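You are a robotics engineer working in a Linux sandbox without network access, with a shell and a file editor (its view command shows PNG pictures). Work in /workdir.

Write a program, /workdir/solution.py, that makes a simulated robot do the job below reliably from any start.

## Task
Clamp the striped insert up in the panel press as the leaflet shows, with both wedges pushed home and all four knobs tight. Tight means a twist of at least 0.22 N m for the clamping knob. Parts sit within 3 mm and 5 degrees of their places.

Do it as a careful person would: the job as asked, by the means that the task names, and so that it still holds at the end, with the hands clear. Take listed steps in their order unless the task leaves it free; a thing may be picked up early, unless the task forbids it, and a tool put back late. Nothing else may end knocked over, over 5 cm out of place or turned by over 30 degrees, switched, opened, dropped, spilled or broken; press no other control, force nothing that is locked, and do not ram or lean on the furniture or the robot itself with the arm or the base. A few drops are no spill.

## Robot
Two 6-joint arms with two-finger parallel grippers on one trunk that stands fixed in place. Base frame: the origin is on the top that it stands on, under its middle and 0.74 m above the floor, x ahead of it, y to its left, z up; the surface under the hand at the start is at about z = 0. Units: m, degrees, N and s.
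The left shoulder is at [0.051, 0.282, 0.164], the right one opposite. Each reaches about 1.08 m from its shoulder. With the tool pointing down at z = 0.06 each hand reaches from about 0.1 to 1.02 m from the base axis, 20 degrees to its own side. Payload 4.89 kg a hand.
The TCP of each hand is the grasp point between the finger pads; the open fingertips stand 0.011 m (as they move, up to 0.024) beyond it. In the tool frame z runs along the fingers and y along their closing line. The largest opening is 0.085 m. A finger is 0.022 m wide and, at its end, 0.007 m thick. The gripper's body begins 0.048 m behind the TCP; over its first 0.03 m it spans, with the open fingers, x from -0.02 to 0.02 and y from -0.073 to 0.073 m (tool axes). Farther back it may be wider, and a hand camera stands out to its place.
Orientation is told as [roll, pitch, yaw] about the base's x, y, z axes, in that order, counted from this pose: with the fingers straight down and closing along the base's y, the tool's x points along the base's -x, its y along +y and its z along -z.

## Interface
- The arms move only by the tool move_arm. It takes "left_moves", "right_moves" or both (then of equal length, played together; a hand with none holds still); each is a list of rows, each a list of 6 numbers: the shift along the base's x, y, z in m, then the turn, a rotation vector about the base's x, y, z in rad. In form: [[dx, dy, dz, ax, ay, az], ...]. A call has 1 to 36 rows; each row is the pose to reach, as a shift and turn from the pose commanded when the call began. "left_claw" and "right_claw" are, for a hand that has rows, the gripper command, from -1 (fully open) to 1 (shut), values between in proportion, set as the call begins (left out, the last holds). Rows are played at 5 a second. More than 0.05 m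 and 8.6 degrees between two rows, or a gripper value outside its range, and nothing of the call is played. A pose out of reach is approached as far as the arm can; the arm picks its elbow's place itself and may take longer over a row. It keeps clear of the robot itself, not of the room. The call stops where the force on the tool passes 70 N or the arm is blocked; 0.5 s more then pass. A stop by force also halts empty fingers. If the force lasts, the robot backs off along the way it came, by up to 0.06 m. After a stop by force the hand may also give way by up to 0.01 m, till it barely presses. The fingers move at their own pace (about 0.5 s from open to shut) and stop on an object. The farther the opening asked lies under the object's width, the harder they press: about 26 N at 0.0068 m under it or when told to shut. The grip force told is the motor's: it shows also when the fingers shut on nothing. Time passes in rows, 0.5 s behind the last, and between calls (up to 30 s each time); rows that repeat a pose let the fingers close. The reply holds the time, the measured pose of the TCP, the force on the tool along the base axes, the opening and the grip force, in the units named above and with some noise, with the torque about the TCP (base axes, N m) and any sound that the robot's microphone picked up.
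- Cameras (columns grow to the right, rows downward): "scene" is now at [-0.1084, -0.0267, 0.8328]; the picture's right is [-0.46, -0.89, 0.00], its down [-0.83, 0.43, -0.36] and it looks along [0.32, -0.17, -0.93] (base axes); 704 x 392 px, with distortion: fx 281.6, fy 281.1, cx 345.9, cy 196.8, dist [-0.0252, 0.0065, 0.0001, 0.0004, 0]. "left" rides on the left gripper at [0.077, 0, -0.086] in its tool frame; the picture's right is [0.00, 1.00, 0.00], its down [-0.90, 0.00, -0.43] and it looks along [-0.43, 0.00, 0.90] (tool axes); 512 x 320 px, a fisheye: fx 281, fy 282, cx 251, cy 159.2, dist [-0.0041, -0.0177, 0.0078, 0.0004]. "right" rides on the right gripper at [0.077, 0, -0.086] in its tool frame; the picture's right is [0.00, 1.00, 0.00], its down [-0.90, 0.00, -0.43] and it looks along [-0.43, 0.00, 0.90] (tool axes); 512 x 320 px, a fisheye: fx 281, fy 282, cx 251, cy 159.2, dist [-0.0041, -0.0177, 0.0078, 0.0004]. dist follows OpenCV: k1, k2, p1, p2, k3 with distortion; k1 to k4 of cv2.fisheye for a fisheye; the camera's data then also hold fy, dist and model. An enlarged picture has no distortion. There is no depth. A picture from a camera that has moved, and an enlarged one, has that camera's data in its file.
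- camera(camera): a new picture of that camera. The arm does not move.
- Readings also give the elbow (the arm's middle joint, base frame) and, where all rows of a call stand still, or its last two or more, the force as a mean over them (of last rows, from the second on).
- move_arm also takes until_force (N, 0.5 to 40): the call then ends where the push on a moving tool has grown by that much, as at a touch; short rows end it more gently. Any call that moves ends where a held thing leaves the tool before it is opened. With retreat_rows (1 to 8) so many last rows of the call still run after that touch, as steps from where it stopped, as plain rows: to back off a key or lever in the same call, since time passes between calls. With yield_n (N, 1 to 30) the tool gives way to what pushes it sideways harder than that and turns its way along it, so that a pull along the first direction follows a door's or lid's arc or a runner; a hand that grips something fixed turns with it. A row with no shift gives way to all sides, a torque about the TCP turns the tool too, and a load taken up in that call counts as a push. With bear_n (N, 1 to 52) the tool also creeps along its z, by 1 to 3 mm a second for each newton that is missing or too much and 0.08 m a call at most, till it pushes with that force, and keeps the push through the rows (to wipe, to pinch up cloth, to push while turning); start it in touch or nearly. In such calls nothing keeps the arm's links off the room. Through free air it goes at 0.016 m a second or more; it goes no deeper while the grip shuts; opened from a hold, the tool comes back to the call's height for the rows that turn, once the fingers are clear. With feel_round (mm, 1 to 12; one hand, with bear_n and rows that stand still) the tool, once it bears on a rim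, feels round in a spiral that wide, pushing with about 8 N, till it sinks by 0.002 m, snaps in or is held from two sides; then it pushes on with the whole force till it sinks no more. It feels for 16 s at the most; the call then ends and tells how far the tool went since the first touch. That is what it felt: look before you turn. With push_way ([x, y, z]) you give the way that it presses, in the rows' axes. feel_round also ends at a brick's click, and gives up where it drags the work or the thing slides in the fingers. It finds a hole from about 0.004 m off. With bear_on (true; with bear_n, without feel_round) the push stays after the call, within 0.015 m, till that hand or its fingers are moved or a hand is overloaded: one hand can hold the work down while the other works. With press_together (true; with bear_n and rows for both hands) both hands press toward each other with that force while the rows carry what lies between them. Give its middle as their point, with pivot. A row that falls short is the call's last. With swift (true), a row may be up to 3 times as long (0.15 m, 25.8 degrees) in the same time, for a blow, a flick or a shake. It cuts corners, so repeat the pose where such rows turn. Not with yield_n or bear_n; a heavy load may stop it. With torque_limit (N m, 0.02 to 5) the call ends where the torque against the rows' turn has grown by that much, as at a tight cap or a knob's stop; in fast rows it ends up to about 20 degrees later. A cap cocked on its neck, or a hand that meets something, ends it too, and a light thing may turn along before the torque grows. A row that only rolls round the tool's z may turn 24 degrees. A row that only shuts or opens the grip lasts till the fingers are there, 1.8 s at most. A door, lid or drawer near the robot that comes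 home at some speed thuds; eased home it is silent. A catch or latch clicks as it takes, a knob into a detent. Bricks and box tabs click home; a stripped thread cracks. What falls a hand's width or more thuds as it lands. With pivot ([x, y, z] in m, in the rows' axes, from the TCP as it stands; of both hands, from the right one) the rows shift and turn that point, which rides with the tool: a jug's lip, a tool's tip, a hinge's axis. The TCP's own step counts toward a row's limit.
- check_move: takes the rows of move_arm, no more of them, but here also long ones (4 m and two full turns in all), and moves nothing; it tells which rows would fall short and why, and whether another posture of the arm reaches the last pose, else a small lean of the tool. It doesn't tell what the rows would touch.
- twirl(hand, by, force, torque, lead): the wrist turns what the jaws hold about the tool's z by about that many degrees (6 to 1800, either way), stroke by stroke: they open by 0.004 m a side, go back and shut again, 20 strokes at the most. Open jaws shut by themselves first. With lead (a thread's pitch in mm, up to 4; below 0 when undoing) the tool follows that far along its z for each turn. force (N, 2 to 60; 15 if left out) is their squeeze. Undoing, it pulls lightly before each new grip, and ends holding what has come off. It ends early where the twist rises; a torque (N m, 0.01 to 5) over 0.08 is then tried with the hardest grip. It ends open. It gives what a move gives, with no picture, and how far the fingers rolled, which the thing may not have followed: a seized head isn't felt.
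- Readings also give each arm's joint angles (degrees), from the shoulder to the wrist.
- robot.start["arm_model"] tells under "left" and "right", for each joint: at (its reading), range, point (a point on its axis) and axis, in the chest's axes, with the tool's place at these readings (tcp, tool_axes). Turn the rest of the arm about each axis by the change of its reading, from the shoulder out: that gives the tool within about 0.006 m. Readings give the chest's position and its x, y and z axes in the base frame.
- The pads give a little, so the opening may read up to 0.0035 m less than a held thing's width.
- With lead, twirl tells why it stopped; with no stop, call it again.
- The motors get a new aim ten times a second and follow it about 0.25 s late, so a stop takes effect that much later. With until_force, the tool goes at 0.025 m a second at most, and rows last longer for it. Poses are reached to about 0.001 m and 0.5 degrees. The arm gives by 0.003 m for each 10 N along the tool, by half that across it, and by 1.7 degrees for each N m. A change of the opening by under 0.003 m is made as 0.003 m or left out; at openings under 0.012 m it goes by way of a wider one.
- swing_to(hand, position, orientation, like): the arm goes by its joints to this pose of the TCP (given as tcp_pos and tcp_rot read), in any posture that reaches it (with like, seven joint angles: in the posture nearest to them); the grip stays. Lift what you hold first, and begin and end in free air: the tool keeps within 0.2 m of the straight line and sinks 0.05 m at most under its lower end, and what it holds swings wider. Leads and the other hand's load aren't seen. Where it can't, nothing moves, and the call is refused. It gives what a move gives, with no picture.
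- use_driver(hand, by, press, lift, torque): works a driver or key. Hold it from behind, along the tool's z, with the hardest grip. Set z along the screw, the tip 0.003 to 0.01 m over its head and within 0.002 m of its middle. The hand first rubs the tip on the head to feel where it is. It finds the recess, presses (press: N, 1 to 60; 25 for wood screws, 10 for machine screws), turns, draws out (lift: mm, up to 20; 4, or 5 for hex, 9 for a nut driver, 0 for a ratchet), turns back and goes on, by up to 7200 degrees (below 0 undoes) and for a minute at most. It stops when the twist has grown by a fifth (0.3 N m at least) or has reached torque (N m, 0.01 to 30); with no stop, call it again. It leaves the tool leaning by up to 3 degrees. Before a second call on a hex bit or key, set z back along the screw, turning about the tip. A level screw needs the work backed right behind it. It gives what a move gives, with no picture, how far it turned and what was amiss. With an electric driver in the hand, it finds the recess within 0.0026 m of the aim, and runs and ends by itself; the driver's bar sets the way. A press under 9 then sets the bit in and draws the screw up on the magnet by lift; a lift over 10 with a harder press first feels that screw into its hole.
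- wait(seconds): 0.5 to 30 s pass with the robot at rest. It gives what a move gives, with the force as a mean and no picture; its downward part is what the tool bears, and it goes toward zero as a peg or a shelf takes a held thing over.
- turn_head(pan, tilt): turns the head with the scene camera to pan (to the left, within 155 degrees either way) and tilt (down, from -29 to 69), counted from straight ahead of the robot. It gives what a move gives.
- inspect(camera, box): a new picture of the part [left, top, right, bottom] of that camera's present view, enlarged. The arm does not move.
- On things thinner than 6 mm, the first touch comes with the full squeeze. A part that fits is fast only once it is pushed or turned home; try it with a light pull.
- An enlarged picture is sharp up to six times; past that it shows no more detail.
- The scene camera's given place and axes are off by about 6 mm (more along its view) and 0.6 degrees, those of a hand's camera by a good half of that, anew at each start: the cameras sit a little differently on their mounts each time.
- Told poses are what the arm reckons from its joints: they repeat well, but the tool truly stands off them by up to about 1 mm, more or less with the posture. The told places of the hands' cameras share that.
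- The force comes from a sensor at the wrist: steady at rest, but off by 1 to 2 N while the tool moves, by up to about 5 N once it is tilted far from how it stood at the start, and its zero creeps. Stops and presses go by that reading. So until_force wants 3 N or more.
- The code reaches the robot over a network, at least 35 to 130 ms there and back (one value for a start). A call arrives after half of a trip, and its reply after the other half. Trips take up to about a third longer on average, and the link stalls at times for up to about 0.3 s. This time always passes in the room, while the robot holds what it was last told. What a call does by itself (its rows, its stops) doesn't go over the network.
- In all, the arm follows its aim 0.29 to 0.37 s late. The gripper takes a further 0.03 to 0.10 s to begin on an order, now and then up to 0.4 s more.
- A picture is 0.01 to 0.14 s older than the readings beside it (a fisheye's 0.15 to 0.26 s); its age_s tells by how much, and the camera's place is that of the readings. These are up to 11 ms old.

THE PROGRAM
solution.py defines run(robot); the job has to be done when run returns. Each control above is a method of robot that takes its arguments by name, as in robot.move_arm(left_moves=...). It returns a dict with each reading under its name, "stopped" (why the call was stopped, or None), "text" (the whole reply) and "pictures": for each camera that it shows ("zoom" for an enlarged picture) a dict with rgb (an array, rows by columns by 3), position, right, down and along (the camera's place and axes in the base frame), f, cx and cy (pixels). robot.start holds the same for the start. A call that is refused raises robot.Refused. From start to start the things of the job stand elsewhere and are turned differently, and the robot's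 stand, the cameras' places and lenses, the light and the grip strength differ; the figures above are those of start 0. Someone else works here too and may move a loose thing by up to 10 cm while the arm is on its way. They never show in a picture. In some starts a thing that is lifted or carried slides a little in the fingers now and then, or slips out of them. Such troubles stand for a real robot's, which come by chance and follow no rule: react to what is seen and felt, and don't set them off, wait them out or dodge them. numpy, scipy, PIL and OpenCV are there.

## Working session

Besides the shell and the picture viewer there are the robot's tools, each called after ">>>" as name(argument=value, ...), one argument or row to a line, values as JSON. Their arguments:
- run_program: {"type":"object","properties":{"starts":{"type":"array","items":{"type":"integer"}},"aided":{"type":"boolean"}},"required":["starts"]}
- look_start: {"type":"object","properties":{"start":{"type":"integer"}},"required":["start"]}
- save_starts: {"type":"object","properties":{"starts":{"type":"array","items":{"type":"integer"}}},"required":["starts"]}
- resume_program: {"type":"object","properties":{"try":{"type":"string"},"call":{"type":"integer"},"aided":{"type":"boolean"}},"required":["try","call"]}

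Start 0 reads:
t: 0.0
left_tcp_pos: [0.4989, 0.2553, 0.2952]
left_tcp_rot: [-0.1, -0.2, -0.1]
left_wrist_force: [0.0, 0.0, 0.0]
left_wrist_torque: [0.0, 0.0, 0.0]
left_width: 0.085
left_grasp_force: 0.2
left_joint angles: [3.9, -5.5, 0.0, 102.9, 97.6, 89.9, 3.8]
left_elbow: [0.019, 0.4161, 0.5872]
right_tcp_pos: [0.6125, -0.2236, 0.3125]
right_tcp_rot: [0.0, 0.0, 0.0]
right_wrist_force: [0.0, 0.0, 0.0]
right_wrist_torque: [0.0, 0.0, 0.0]
right_width: 0.085
right_grasp_force: 0.0
right_joint angles: [6.4, 10.8, 0.0, 83.1, 94.0, 90.0, 6.4]
right_elbow: [0.1389, -0.404, 0.5809]
chest position: [0.0, -0.0001, 0.1641]
chest axes: [[1.0, 0.0, 0.0], [0.0, 1.0, 0.0], [0.0, 0.0, 1.0]]
head pan, tilt: [-27.4, 68.8]
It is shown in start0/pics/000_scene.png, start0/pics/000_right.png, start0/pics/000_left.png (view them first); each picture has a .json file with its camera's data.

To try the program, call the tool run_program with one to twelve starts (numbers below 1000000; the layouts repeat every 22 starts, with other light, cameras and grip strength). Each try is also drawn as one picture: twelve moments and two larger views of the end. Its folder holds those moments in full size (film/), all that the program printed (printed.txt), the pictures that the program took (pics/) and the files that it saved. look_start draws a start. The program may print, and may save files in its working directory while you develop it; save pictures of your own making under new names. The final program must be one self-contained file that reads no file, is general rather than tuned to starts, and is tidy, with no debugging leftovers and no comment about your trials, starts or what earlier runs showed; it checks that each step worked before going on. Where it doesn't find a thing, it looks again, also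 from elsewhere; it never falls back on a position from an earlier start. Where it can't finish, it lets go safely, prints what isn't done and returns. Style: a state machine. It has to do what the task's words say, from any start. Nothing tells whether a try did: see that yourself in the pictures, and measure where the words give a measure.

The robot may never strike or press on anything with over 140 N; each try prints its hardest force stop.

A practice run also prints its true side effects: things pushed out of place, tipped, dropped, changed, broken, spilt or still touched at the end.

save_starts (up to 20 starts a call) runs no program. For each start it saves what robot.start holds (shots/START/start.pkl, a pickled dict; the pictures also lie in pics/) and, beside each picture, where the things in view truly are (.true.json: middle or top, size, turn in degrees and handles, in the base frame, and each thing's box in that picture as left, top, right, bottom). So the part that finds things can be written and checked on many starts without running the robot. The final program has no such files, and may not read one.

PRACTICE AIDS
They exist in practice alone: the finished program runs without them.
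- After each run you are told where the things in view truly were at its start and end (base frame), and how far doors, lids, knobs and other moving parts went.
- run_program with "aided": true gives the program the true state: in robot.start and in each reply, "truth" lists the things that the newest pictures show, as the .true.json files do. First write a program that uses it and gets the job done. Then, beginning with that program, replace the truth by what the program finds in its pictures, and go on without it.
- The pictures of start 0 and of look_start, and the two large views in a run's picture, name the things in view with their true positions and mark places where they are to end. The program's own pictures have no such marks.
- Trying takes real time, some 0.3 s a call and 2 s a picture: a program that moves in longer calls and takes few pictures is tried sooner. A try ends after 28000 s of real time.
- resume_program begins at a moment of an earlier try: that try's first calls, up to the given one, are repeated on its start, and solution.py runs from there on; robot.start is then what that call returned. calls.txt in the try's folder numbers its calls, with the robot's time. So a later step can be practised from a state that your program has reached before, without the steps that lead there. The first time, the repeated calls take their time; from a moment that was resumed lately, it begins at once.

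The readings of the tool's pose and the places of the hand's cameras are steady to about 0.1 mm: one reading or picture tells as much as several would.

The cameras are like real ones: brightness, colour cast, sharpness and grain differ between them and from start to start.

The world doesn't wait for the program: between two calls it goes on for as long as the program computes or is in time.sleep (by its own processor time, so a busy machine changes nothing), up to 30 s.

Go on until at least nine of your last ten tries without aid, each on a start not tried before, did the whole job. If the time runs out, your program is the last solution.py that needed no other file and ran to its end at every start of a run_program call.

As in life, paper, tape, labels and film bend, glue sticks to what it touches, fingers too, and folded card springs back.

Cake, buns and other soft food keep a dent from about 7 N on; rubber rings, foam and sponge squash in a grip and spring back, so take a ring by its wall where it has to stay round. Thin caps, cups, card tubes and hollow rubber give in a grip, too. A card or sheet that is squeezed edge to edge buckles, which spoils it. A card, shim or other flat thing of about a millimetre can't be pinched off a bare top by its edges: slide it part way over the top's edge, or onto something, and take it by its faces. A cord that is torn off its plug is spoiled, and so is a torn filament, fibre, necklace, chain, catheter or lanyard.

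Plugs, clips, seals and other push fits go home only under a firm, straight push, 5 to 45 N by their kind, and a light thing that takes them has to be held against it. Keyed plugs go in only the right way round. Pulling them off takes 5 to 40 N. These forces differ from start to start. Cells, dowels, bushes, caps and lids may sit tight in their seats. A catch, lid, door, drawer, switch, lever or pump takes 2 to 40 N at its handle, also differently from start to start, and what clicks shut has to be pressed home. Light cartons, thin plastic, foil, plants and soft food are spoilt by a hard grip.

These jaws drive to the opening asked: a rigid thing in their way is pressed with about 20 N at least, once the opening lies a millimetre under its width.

```bash
cd /workdir; ls -laR . | head -50; cat start0/pics/*.json
```

```text
.:
total 16
drwxr-xr-x  4 agent agent 4096 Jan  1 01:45 .
drwxr-xr-x 22 root  root  4096 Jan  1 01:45 ..
drwxr-xr-x  2 agent agent 4096 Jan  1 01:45 pics
drwxr-xr-x  3 agent agent 4096 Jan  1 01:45 start0

./pics:
total 8
drwxr-xr-x 2 agent agent 4096 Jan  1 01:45 .
drwxr-xr-x 4 agent agent 4096 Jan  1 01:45 ..

./start0:
total 12
drwxr-xr-x 3 agent agent 4096 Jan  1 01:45 .
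drwxr-xr-x 4 agent agent 4096 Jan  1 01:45 ..
drwxr-xr-x 2 agent agent 4096 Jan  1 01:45 pics

./start0/pics:
total 892
drwxr-xr-x 2 agent agent   4096 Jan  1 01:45 .
drwxr-xr-x 3 agent agent   4096 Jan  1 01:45 ..
-rw-r--r-- 1 agent agent    272 Jan  1  1970 000_left.json
-rw-r--r-- 1 agent agent 236136 Jan  1  1970 000_left.png
-rw-r--r-- 1 agent agent    272 Jan  1  1970 000_right.json
-rw-r--r-- 1 agent agent 252526 Jan  1  1970 000_right.png
-rw-r--r-- 1 agent agent    278 Jan  1  1970 000_scene.json
-rw-r--r-- 1 agent agent 398000 Jan  1  1970 000_scene.png
{"position": [0.4212, 0.255, 0.381], "right": [0.0025, 1.0, -0.0018], "down": [0.9011, -0.0014, 0.4336], "along": [0.4336, -0.0027, -0.9011], "f": 281.0, "cx": 251.0, "cy": 159.2, "fy": 282.0, "dist": [-0.0041, -0.0177, 0.0078, 0.0004], "model": "fisheye", "age_s": 0.179}{"position": [0.5357, -0.2232, 0.3974], "right": [0.0004, 1.0, -0.0007], "down": [0.9027, -0.0, 0.4303], "along": [0.4303, -0.0008, -0.9027], "f": 281.0, "cx": 251.0, "cy": 159.2, "fy": 282.0, "dist": [-0.0041, -0.0177, 0.0078, 0.0004], "model": "fisheye", "age_s": 0.184}{"position": [-0.1084, -0.0267, 0.8328], "right": [-0.4601, -0.8879, 0.0], "down": [-0.8275, 0.4288, -0.3624], "along": [0.3217, -0.1667, -0.932], "f": 281.6, "cx": 345.9, "cy": 196.8, "fy": 281.1, "dist": [-0.0252, 0.0065, 0.0001, 0.0004, 0], "model": "radial", "age_s": 0.018}
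```

View /workdir/start0/pics/000_scene.png

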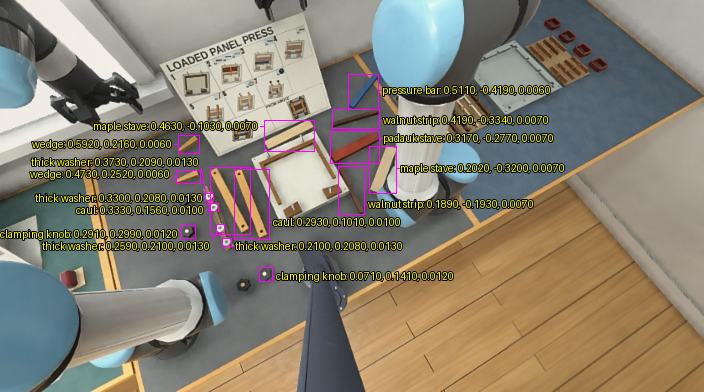

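View /workdir/start0/pics/000_right.png

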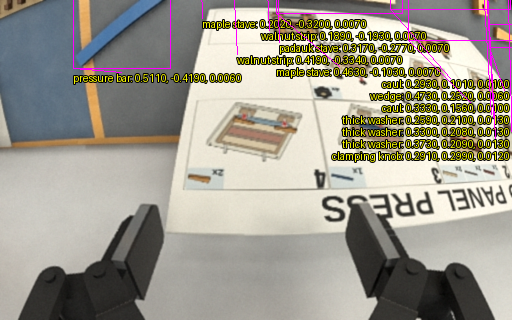

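View /workdir/start0/pics/000_left.png

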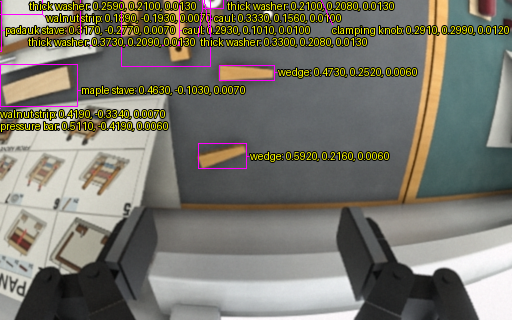

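>>> save_starts(
  starts=[0,1,2,3,4,5,6,7,8,9,10,11,12,13,14,15,16,17,18,19],
)

```text
shots/0: start.pkl, pics/000_scene.true.json, pics/000_right.true.json, pics/000_left.true.json
shots/1: start.pkl, pics/000_scene.true.json, pics/000_right.true.json, pics/000_left.true.json
shots/2: start.pkl, pics/000_scene.true.json, pics/000_right.true.json, pics/000_left.true.json
shots/3: start.pkl, pics/000_scene.true.json, pics/000_right.true.json, pics/000_left.true.json
shots/4: start.pkl, pics/000_scene.true.json, pics/000_right.true.json, pics/000_left.true.json
shots/5: start.pkl, pics/000_scene.true.json, pics/000_right.true.json, pics/000_left.true.json
shots/6: start.pkl, pics/000_scene.true.json, pics/000_right.true.json, pics/000_left.true.json
shots/7: start.pkl, pics/000_scene.true.json, pics/000_right.true.json, pics/000_left.true.json
shots/8: start.pkl, pics/000_scene.true.json, pics/000_right.true.json, pics/000_left.true.json
shots/9: start.pkl, pics/000_scene.true.json, pics/000_right.true.json, pics/000_left.true.json
shots/10: start.pkl, pics/000_scene.true.json, pics/000_right.true.json, pics/000_left.true.json
shots/11: start.pkl, pics/000_scene.true.json, pics/000_right.true.json, pics/000_left.true.json
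shots/12: start.pkl, pics/000_scene.true.json, pics/000_right.true.json, pics/000_left.true.json
shots/13: start.pkl, pics/000_scene.true.json, pics/000_right.true.json, pics/000_left.true.json
shots/14: start.pkl, pics/000_scene.true.json, pics/000_right.true.json, pics/000_left.true.json
shots/15: start.pkl, pics/000_scene.true.json, pics/000_right.true.json, pics/000_left.true.json
shots/16: start.pkl, pics/000_scene.true.json, pics/000_right.true.json, pics/000_left.true.json
shots/17: start.pkl, pics/000_scene.true.json, pics/000_right.true.json, pics/000_left.true.json
shots/18: start.pkl, pics/000_scene.true.json, pics/000_right.true.json, pics/000_left.true.json
shots/19: start.pkl, pics/000_scene.true.json, pics/000_right.true.json, pics/000_left.true.json
```

```bash
cd /workdir; ls -R shots | head -40; nproc; free -g; python3 -c "import cv2, scipy, numpy, sys; print(cv2.__version__, scipy.__version__, numpy.__version__, sys.version)"; pip list 2>/dev/null
```

```text
shots:
0
1
10
11
12
13
14
15
16
17
18
19
2
3
4
5
6
7
8
9

shots/0:
pics
start.pkl

shots/0/pics:
000_left.json
000_left.png
000_left.true.json
000_right.json
000_right.png
000_right.true.json
000_scene.json
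000_scene.png
000_scene.true.json

shots/1:
pics
start.pkl
2
               total        used        free      shared  buff/cache   available
Mem:               3           0           3           0           0           3
Swap:              0           0           0
4.12.0 1.16.1 2.3.5 3.13.15 (main, Aug  5 2026, 12:25:43) [GCC 15.3.0]
```

```bash
cd /workdir; cat shots/0/pics/000_scene.true.json; echo; python3 -c "
import pickle,pprint
s=pickle.load(open('shots/0/start.pkl','rb'))
for k,v in s.items():
    if k=='pictures':
        for c,p in v.items(): print(c,{a:(b.shape if hasattr(b,'shape') else b) for a,b in p.items()})
    else: print(k,v)
"
python3 -c "
from PIL import Image
for b in range(0,20,6):
    W=Image.new('RGB',(704*2,392*3))
    for i in range(6):
        if b+i<20:
            W.paste(Image.open(f'shots/{b+i}/pics/000_scene.png'),((i%2)*704,(i//2)*392))
    W.save(f'/tmp/m{b}.png')
"
```

```text
{"time_s": 0.0, "things": [{"name": "maple stave", "centre": [0.202, -0.32, 0.007], "size": [0.17, 0.034, 0.014], "yaw": 131.0, "tilt": 0, "foot_top_z": [0.0, 0.014], "box": [369, 146, 396, 193]}, {"name": "walnut strip", "centre": [0.189, -0.193, 0.007], "size": [0.17, 0.014, 0.014], "yaw": 175.0, "tilt": 0, "foot_top_z": [0.0, 0.014], "box": [338, 166, 364, 214]}, {"name": "padauk stave", "centre": [0.317, -0.277, 0.007], "size": [0.17, 0.034, 0.014], "yaw": -87.0, "tilt": 0, "foot_top_z": [0.0, 0.014], "box": [330, 131, 379, 163]}, {"name": "walnut strip", "centre": [0.419, -0.334, 0.007], "size": [0.17, 0.014, 0.014], "yaw": -99.0, "tilt": 0, "foot_top_z": [0.0, 0.014], "box": [332, 109, 379, 128]}, {"name": "maple stave", "centre": [0.463, -0.103, 0.007], "size": [0.17, 0.034, 0.014], "yaw": -87.0, "tilt": 0, "foot_top_z": [0.0, 0.014], "box": [264, 120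, 314, 151]}, {"name": "pressure bar", "centre": [0.511, -0.419, 0.006], "size": [0.17, 0.02, 0.012], "yaw": 119.0, "tilt": 0, "foot_top_z": [0.0, 0.012], "box": [348, 74, 378, 109]}, {"name": "wedge", "centre": [0.592, 0.216, 0.006], "size": [0.07, 0.02, 0.012], "yaw": -72.0, "tilt": 0, "foot_top_z": [0.0, 0.012], "box": [178, 135, 199, 153]}, {"name": "caul", "centre": [0.293, 0.101, 0.01], "size": [0.024, 0.238, 0.02], "yaw": -92.0, "tilt": 0, "foot_top_z": [0.0, 0.02], "box": [234, 169, 269, 239]}, {"name": "wedge", "centre": [0.473, 0.252, 0.006], "size": [0.07, 0.02, 0.012], "yaw": -91.0, "tilt": 0, "foot_top_z": [0.0, 0.012], "box": [176, 170, 200, 183]}, {"name": "caul", "centre": [0.333, 0.156, 0.01], "size": [0.024, 0.238, 0.02], "yaw": -85.0, "tilt": 0, "foot_top_z": [0.0, 0.02], "box": [210, 167, 250, 234]}, {"name": "thick washer", "centre": [0.21, 0.208, 0.013], "size": [0.024, 0.023, 0.003], "yaw": -90.0, "tilt": 0, "foot_top_z": [0.011, 0.014], "box": [222, 238, 231, 246]}, {"name": "thick washer", "centre": [0.259, 0.21, 0.013], "size": [0.024, 0.023, 0.003], "yaw": -87.0, "tilt": 0, "foot_top_z": [0.011, 0.014], "box": [216, 224, 224, 232]}, {"name": "thick washer", "centre": [0.33, 0.208, 0.013], "size": [0.024, 0.023, 0.003], "yaw": -90.0, "tilt": 0, "foot_top_z": [0.011, 0.014], "box": [209, 203, 218, 211]}, {"name": "thick washer", "centre": [0.373, 0.209, 0.013], "size": [0.024, 0.023, 0.003], "yaw": -94.0, "tilt": 0, "foot_top_z": [0.011, 0.014], "box": [205, 193, 213, 200]}, {"name": "clamping knob", "centre": [0.291, 0.299, 0.012], "size": [0.036, 0.036, 0.024], "yaw": -126.0, "tilt": 0, "foot_top_z": [0.0, 0.024], "box": [181, 225, 195, 238]}, {"name": "clamping knob", "centre": [0.071, 0.141, 0.012], "size": [0.036, 0.036, 0.024], "yaw": 101.0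, "tilt": 0, "foot_top_z": [0.0, 0.024], "box": [259, 267, 272, 281]}]}
stopped None
text t: 0.0
left_tcp_pos: [0.4989, 0.2553, 0.2952]
left_tcp_rot: [-0.1, -0.2, -0.1]
left_wrist_force: [0.0, 0.0, 0.0]
left_wrist_torque: [0.0, 0.0, 0.0]
left_width: 0.085
left_grasp_force: 0.2
left_joint angles: [3.9, -5.5, 0.0, 102.9, 97.6, 89.9, 3.8]
left_elbow: [0.019, 0.4161, 0.5872]
right_tcp_pos: [0.6125, -0.2236, 0.3125]
right_tcp_rot: [0.0, 0.0, 0.0]
right_wrist_force: [0.0, 0.0, 0.0]
right_wrist_torque: [0.0, 0.0, 0.0]
right_width: 0.085
right_grasp_force: 0.0
right_joint angles: [6.4, 10.8, 0.0, 83.1, 94.0, 90.0, 6.4]
right_elbow: [0.1389, -0.404, 0.5809]
chest position: [0.0, -0.0001, 0.1641]
chest axes: [[1.0, 0.0, 0.0], [0.0, 1.0, 0.0], [0.0, 0.0, 1.0]]
head pan, tilt: [-27.4, 68.8]
t 0.0
left_tcp_pos [0.4989, 0.2553, 0.2952]
left_tcp_rot [-0.1, -0.2, -0.1]
left_wrist_force [0.0, 0.0, 0.0]
left_wrist_torque [0.0, 0.0, 0.0]
left_width 0.085
left_grasp_force 0.2
left_joint angles [3.9, -5.5, 0.0, 102.9, 97.6, 89.9, 3.8]
left_elbow [0.019, 0.4161, 0.5872]
right_tcp_pos [0.6125, -0.2236, 0.3125]
right_tcp_rot [0.0, 0.0, 0.0]
right_wrist_force [0.0, 0.0, 0.0]
right_wrist_torque [0.0, 0.0, 0.0]
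right_width 0.085
right_grasp_force 0.0
right_joint angles [6.4, 10.8, 0.0, 83.1, 94.0, 90.0, 6.4]
right_elbow [0.1389, -0.404, 0.5809]
chest position [0.0, -0.0001, 0.1641]
chest axes [[1.0, 0.0, 0.0], [0.0, 1.0, 0.0], [0.0, 0.0, 1.0]]
head pan, tilt [-27.4, 68.8]
scene {'position': (3,), 'right': (3,), 'down': (3,), 'along': (3,), 'f': 281.6, 'cx': 345.9, 'cy': 196.8, 'fy': 281.1, 'dist': (5,), 'model': 'radial', 'age_s': 0.018, 'rgb': (392, 704, 3)}
right {'position': (3,), 'right': (3,), 'down': (3,), 'along': (3,), 'f': 281.0, 'cx': 251.0, 'cy': 159.2, 'fy': 282.0, 'dist': (4,), 'model': 'fisheye', 'age_s': 0.184, 'rgb': (320, 512, 3)}
left {'position': (3,), 'right': (3,), 'down': (3,), 'along': (3,), 'f': 281.0, 'cx': 251.0, 'cy': 159.2, 'fy': 282.0, 'dist': (4,), 'model': 'fisheye', 'age_s': 0.179, 'rgb': (320, 512, 3)}
arm_model {'left': {'at': [3.92, -5.48, 0.0, 102.88, 97.64, 89.93, 3.79], 'range': [[-170.0, 170.0], [-95.0, 112.0], [0.0, 0.0], [2.0, 164.0], [-66.0, 273.0], [-170.0, 170.0], [-175.0, 175.0]], 'point': [[0.06, 0.42, 0.0], [0.0506, 0.2823, 0.0], [0.0506, 0.2823, 0.0], [0.019, 0.4158, 0.4231], [0.4068, 0.3892, 0.3726], [0.3981, 0.2625, 0.3726], [0.4983, 0.2555, 0.2731]], 'axis': [[0.0, 0.0, -1.0], [0.0684, 0.9977, 0.0], [0.0, 0.0, 0.0], [0.0684, 0.9977, 0.0], [-0.0684, -0.9977, 0.0], [0.9977, -0.0684, 0.0042], [-0.0041, 0.0015, 1.0]], 'slides': [False, False, False, False, False, False, False], 'tcp': [0.4989, 0.2553, 0.131], 'tool_axes': [[-1.0, 0.0023, -0.0041], [0.0023, 1.0, -0.0015], [0.0041, -0.0015, -1.0]]}, 'right': {'at': [6.37, 10.84, 0.0, 83.12, 93.96, 90.02, 6.39], 'range': [[-170.0, 170.0], [-95.0, 112.0], [0.0, 0.0], [2.0, 164.0], [-66.0, 273.0], [-170.0, 170.0], [-175.0, 175.0]], 'point': [[0.06, -0.42, 0.0], [0.0447, -0.2829, 0.0], [0.0447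, -0.2829, 0.0], [0.1386, -0.4042, 0.4175], [0.5273, -0.3608, 0.3904], [0.5132, -0.2346, 0.3904], [0.6126, -0.2235, 0.2904]], 'axis': [[0.0, 0.0, 1.0], [-0.111, 0.9938, 0.0], [0.0, 0.0, 0.0], [-0.111, 0.9938, 0.0], [0.111, -0.9938, 0.0], [-0.9938, -0.111, -0.0001], [0.0001, -0.0003, -1.0]], 'slides': [False, False, False, False, False, False, False], 'tcp': [0.6126, -0.2235, 0.1484], 'tool_axes': [[-1.0, 0.0003, -0.0001], [0.0003, 1.0, -0.0003], [0.0001, -0.0003, -1.0]]}}
```

View /tmp/m0.png

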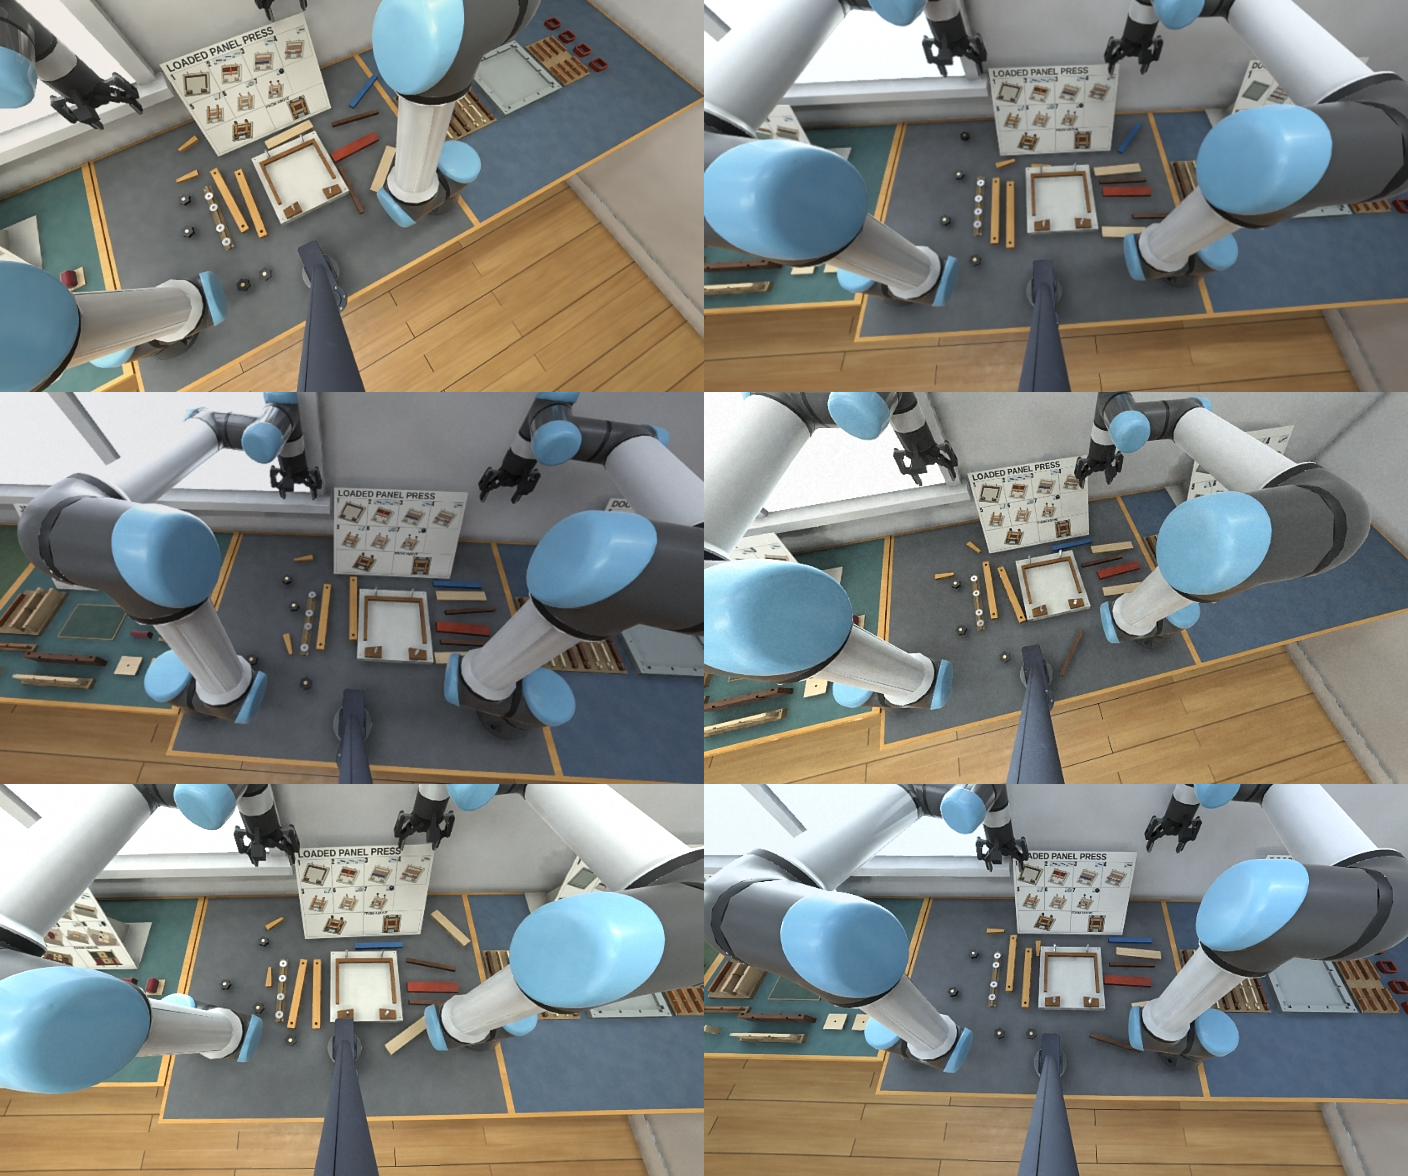

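View /tmp/m6.png

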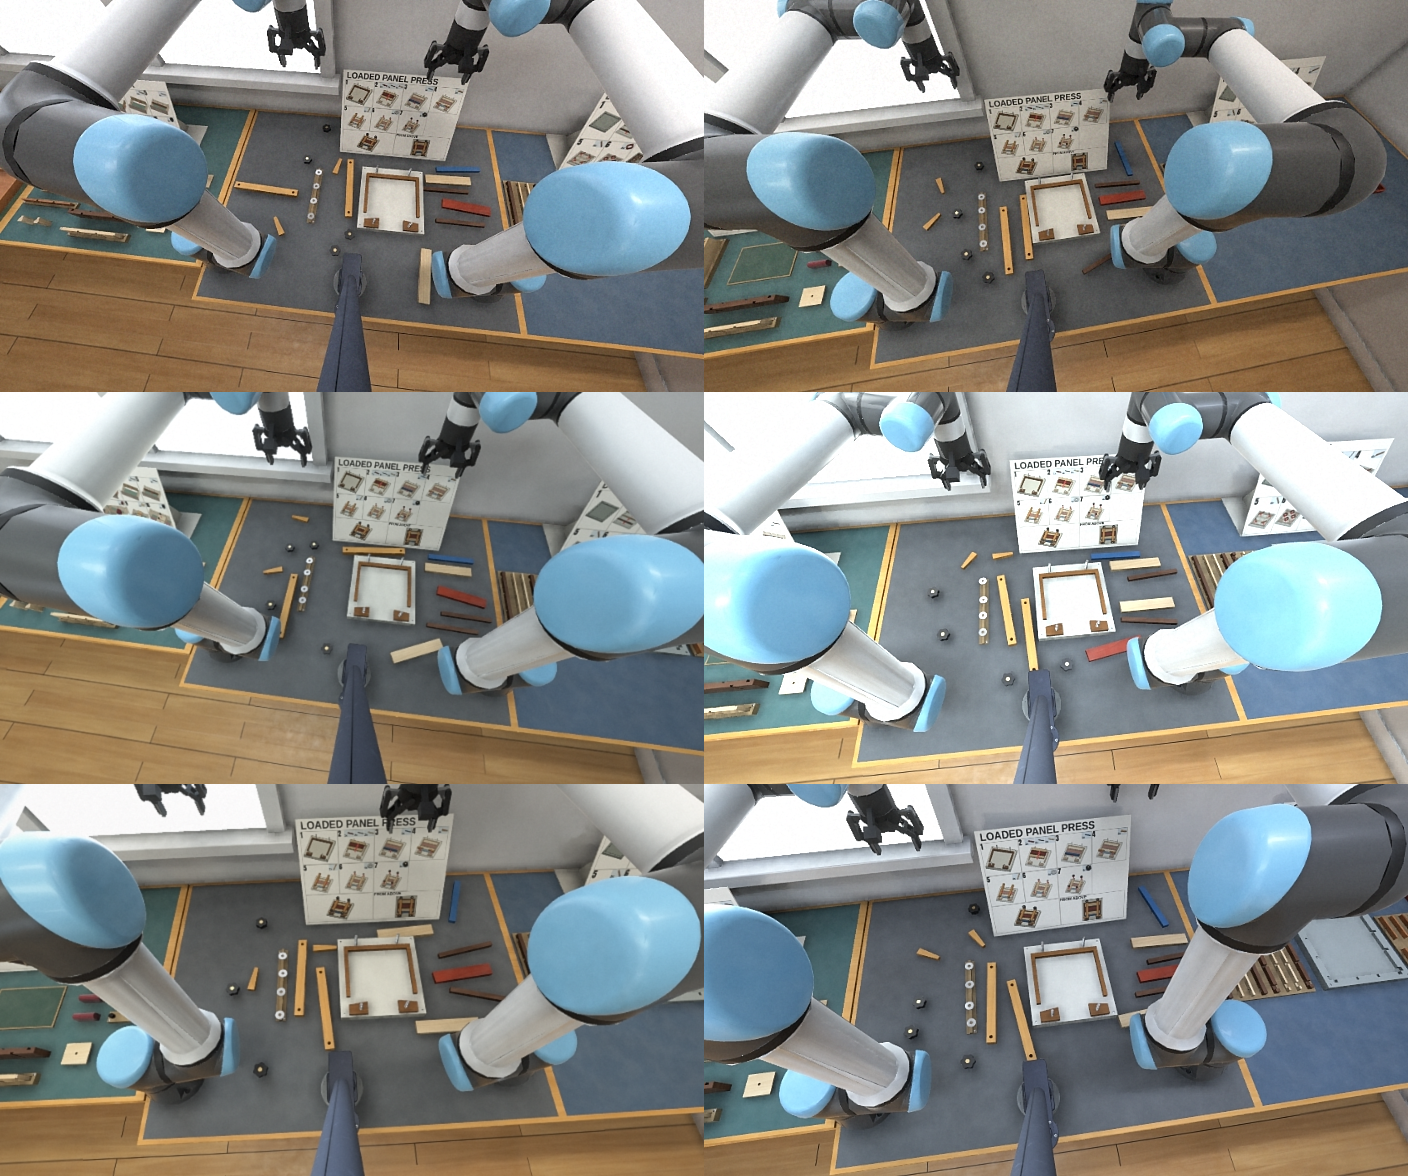

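```bash
cd /workdir; cat > solution.py <<'E'
import numpy as np, pickle
from PIL import Image
def run(robot):
    print(robot.start.keys())
    print(robot.start.get('truth'))
    r=robot.turn_head(pan=0,tilt=50)
    print(r['text'], r.keys())
    r=robot.camera(camera='scene')
    print(r['text'])
    import cv2
    p=r['pictures']['scene']
    def proj(P):
        d=np.array(P)-p['position']
        return p['cx']+p['f']*(d@p['right'])/(d@p['along']), p['cy']+p['f']*(d@p['down'])/(d@p['along'])
    u,v=proj([0.6,-0.08,0.12])
    print(u,v)
    r=robot.inspect(camera='scene',box=[int(u-100),int(v-70),int(u+100),int(v+70)])
    print(r['text'],{k:(x if k!='rgb' else x.shape) for k,x in r['pictures']['zoom'].items()})
    for du in (-40,40):
        for dv in (-30,30):
            r=robot.inspect(camera='scene',box=[int(u+du-50),int(v+dv-35),int(u+du+50),int(v+dv+35)])
    u,v=proj([0.3,-0.06,0.02])
    r=robot.inspect(camera='scene',box=[int(u-60),int(v-45),int(u+60),int(v+45)])
    u,v=proj([0.3,0.2,0.02])
    r=robot.inspect(camera='scene',box=[int(u-60),int(v-45),int(u+60),int(v+45)])
E
```

```text
(no output)
```

>>> run_program(
  starts=[4],
  aided=true,
)

```text
start 4: the program ran to its end; ended at 2 s after 9 calls; force stops 0; side effects: none; picture: runs/002_start4/film.png
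truly, at the start (base frame, m): maple stave middle [0.042, -0.202, 0.007], turned -56.0 degrees; walnut strip middle [0.142, -0.298, 0.007], turned -93.0 degrees; padauk stave middle [0.197, -0.298, 0.007], turned -92.0 degrees; walnut strip middle [0.281, -0.303, 0.007], turned -103.0 degrees; maple stave middle [0.428, -0.393, 0.007], turned 37.0 degrees; pressure bar middle [0.359, -0.127, 0.006], turned -89.0 degrees; wedge middle [0.243, 0.253, 0.006], turned -179.0 degrees; caul middle [0.182, 0.09, 0.01], turned -89.0 degrees; wedge middle [0.458, 0.252, 0.006], turned 126.0 degrees; caul middle [0.184, 0.152, 0.01], turned -98.0 degrees; thick washer middle [0.11, 0.208, 0.013], turned -90.0 degrees; thick washer middle [0.17, 0.208, 0.013], turned -90.0 degrees; thick washer middle [0.235, 0.207, 0.013], turned -91.0 degrees; thick washer middle [0.29, 0.208, 0.013], turned -90.0 degrees; clamping knob middle [0.376, 0.283, 0.012], turned 12.0 degrees; clamping knob middle [0.214, 0.395, 0.012], turned 30.0 degrees
truly, at the end (base frame, m): maple stave middle [0.042, -0.202, 0.007], turned -56.0 degrees; walnut strip middle [0.142, -0.298, 0.007], turned -93.0 degrees; padauk stave middle [0.197, -0.298, 0.007], turned -92.0 degrees; walnut strip middle [0.281, -0.303, 0.007], turned -103.0 degrees; maple stave middle [0.428, -0.393, 0.007], turned 37.0 degrees; pressure bar middle [0.359, -0.127, 0.006], turned -89.0 degrees; wedge middle [0.243, 0.253, 0.006], turned -179.0 degrees; caul middle [0.182, 0.09, 0.01], turned -89.0 degrees; wedge middle [0.458, 0.252, 0.006], turned 126.0 degrees; caul middle [0.184, 0.152, 0.01], turned -98.0 degrees; thick washer middle [0.11, 0.208, 0.013], turned -90.0 degrees; thick washer middle [0.17, 0.208, 0.013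], turned -90.0 degrees; thick washer middle [0.235, 0.207, 0.013], turned -91.0 degrees; thick washer middle [0.29, 0.208, 0.013], turned -90.0 degrees; clamping knob middle [0.376, 0.283, 0.012], turned 12.0 degrees; clamping knob middle [0.214, 0.395, 0.012], turned 30.0 degrees
t_top_z': [0.0, 0.012]}, {'name': 'caul', 'centre': [0.184, 0.152, 0.01], 'size': [0.024, 0.238, 0.02], 'yaw': -98.0, 'tilt': 0, 'foot_top_z': [0.0, 0.02]}, {'name': 'thick washer', 'centre': [0.11, 0.208, 0.013], 'size': [0.024, 0.023, 0.003], 'yaw': -90.0, 'tilt': 0, 'foot_top_z': [0.011, 0.014]}, {'name': 'thick washer', 'centre': [0.17, 0.208, 0.013], 'size': [0.024, 0.023, 0.003], 'yaw': -90.0, 'tilt': 0, 'foot_top_z': [0.011, 0.014]}, {'name': 'thick washer', 'centre': [0.235, 0.207, 0.013], 'size': [0.024, 0.023, 0.003], 'yaw': -91.0, 'tilt': 0, 'foot_top_z': [0.011, 0.014]}, {'name': 'thick washer', 'centre': [0.29, 0.208, 0.013], 'size': [0.024, 0.023, 0.003], 'yaw': -90.0, 'tilt': 0, 'foot_top_z': [0.011, 0.014]}, {'name': 'clamping knob', 'centre': [0.376, 0.283, 0.012], 'size': [0.036, 0.036, 0.024], 'yaw': 12.0, 'tilt': 0, 'foot_top_z': [0.0, 0.024]}, {'name': 'clamping knob', 'centre': [0.214, 0.395, 0.012], 'size': [0.036, 0.036, 0.024], 'yaw': 30.0, 'tilt': 0, 'foot_top_z': [0.0, 0.024]}]
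t: 1.3
left_tcp_pos: [0.4405, 0.1772, 0.3203]
left_tcp_rot: [-0.1, -0.1, 0.0]
left_wrist_force: [0.1, 0.1, -0.2]
left_wrist_torque: [-0.02, 0.01, 0.0]
left_width: 0.0851
left_grasp_force: 0.1
left_joint angles: [15.3, -8.2, 0.0, 101.5, 93.4, 90.0, 15.3]
left_elbow: [-0.0001, 0.429, 0.5848]
right_tcp_pos: [0.5191, -0.2138, 0.2943]
right_tcp_rot: [0.0, 0.0, 0.0]
right_wrist_force: [-0.1, 0.1, 0.1]
right_wrist_torque: [0.0, -0.03, 0.01]
right_width: 0.0851
right_grasp_force: 0.1
right_joint angles: [8.8, -0.5, 0.0, 98.2, 97.8, 90.0, 8.8]
right_elbow: [0.0549, -0.414, 0.5891]
chest position: [0.0, 0.0, 0.164]
chest axes: [[1.0, 0.0, 0.0], [0.0, 1.0, 0.0], [0.0, 0.0, 1.0]]
head pan, tilt: [0.0, 50.0] dict_keys(['stopped', 'text', 't', 'left_tcp_pos', 'left_tcp_rot', 'left_wrist_force', 'left_wrist_torque', 'left_width', 'left_grasp_force', 'left_joint angles', 'left_elbow', 'right_tcp_pos', 'right_tcp_rot', 'right_wrist_force', 'right_wrist_torque', 'right_width', 'right_grasp_force', 'right_joint angles', 'right_elbow', 'chest position', 'chest axes', 'head pan, tilt', 'truth', 'pictures'])
taken
367.11227784326053 184.43662267394353
2.77 times; it has an f, cx and cy of its own {'position': array([-7.920e-02,  1.000e-04,  8.557e-01]), 'right': array([ 7.e-04, -1.e+00,  0.e+00]), 'down': array([-7.658e-01, -5.000e-04, -6.431e-01]), 'along': array([ 6.431e-01,  5.000e-04, -7.658e-01]), 'f': 728.3, 'cx': 292.9, 'cy': 230.9, 'age_s': 0.039, 'rgb': (390, 704, 3)}
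```

```bash
cd /workdir; ls -R runs/002_start4; cat runs/002_start4/calls.txt
```

```text
runs/002_start4:
calls.txt
film
film.png
pics
printed.txt
solution.py

runs/002_start4/film:
00_0s.png
01_0s.png
02_0s.png
03_1s.png
04_1s.png
05_1s.png
06_1s.png
07_1s.png
08_1s.png
09_2s.png
10_2s.png
11_2s.png

runs/002_start4/pics:
000_left.json
000_left.png
000_right.json
000_right.png
000_scene.json
000_scene.png
002_scene.json
002_scene.png
003_zoom.json
003_zoom.png
004_zoom.json
004_zoom.png
005_zoom.json
005_zoom.png
006_zoom.json
006_zoom.png
007_zoom.json
007_zoom.png
008_zoom.json
008_zoom.png
009_zoom.json
009_zoom.png
1 1.3 s turn_head
2 1.4 s camera
3 1.5 s inspect
4 1.5 s inspect
5 1.6 s inspect
6 1.7 s inspect
7 1.8 s inspect
8 1.9 s inspect
9 1.9 s inspect
```

View /workdir/runs/002_start4/pics/003_zoom.png

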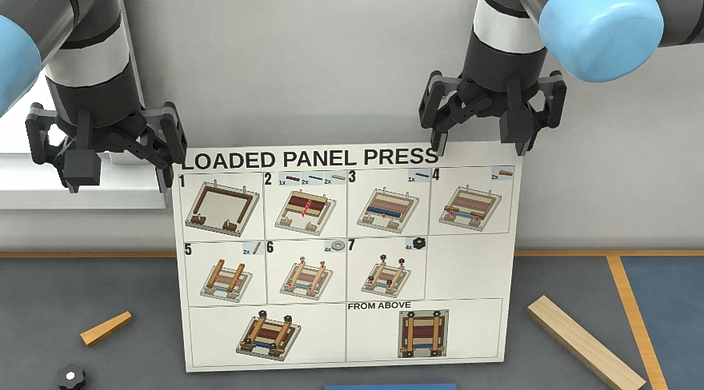

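```bash
cd /workdir; cat > mont.py <<'E'
import sys
from PIL import Image
def mont(files,out,cols=2,scale=1):
    ims=[Image.open(f).convert('RGB') for f in files]
    if scale!=1: ims=[i.resize((int(i.width*scale),int(i.height*scale)),Image.LANCZOS) for i in ims]
    w=max(i.width for i in ims);h=max(i.height for i in ims)
    rows=(len(ims)+cols-1)//cols
    W=Image.new('RGB',(w*cols,h*rows))
    for k,i in enumerate(ims): W.paste(i,((k%cols)*w,(k//cols)*h))
    W.save(out)
if __name__=='__main__':
    mont(sys.argv[4:],sys.argv[1],int(sys.argv[2]),float(sys.argv[3]))
E
cd runs/002_start4/pics; python3 /workdir/mont.py /tmp/a.png 2 1 004_zoom.png 006_zoom.png 005_zoom.png 007_zoom.png 008_zoom.png 009_zoom.png
```

```text
(no output)
```

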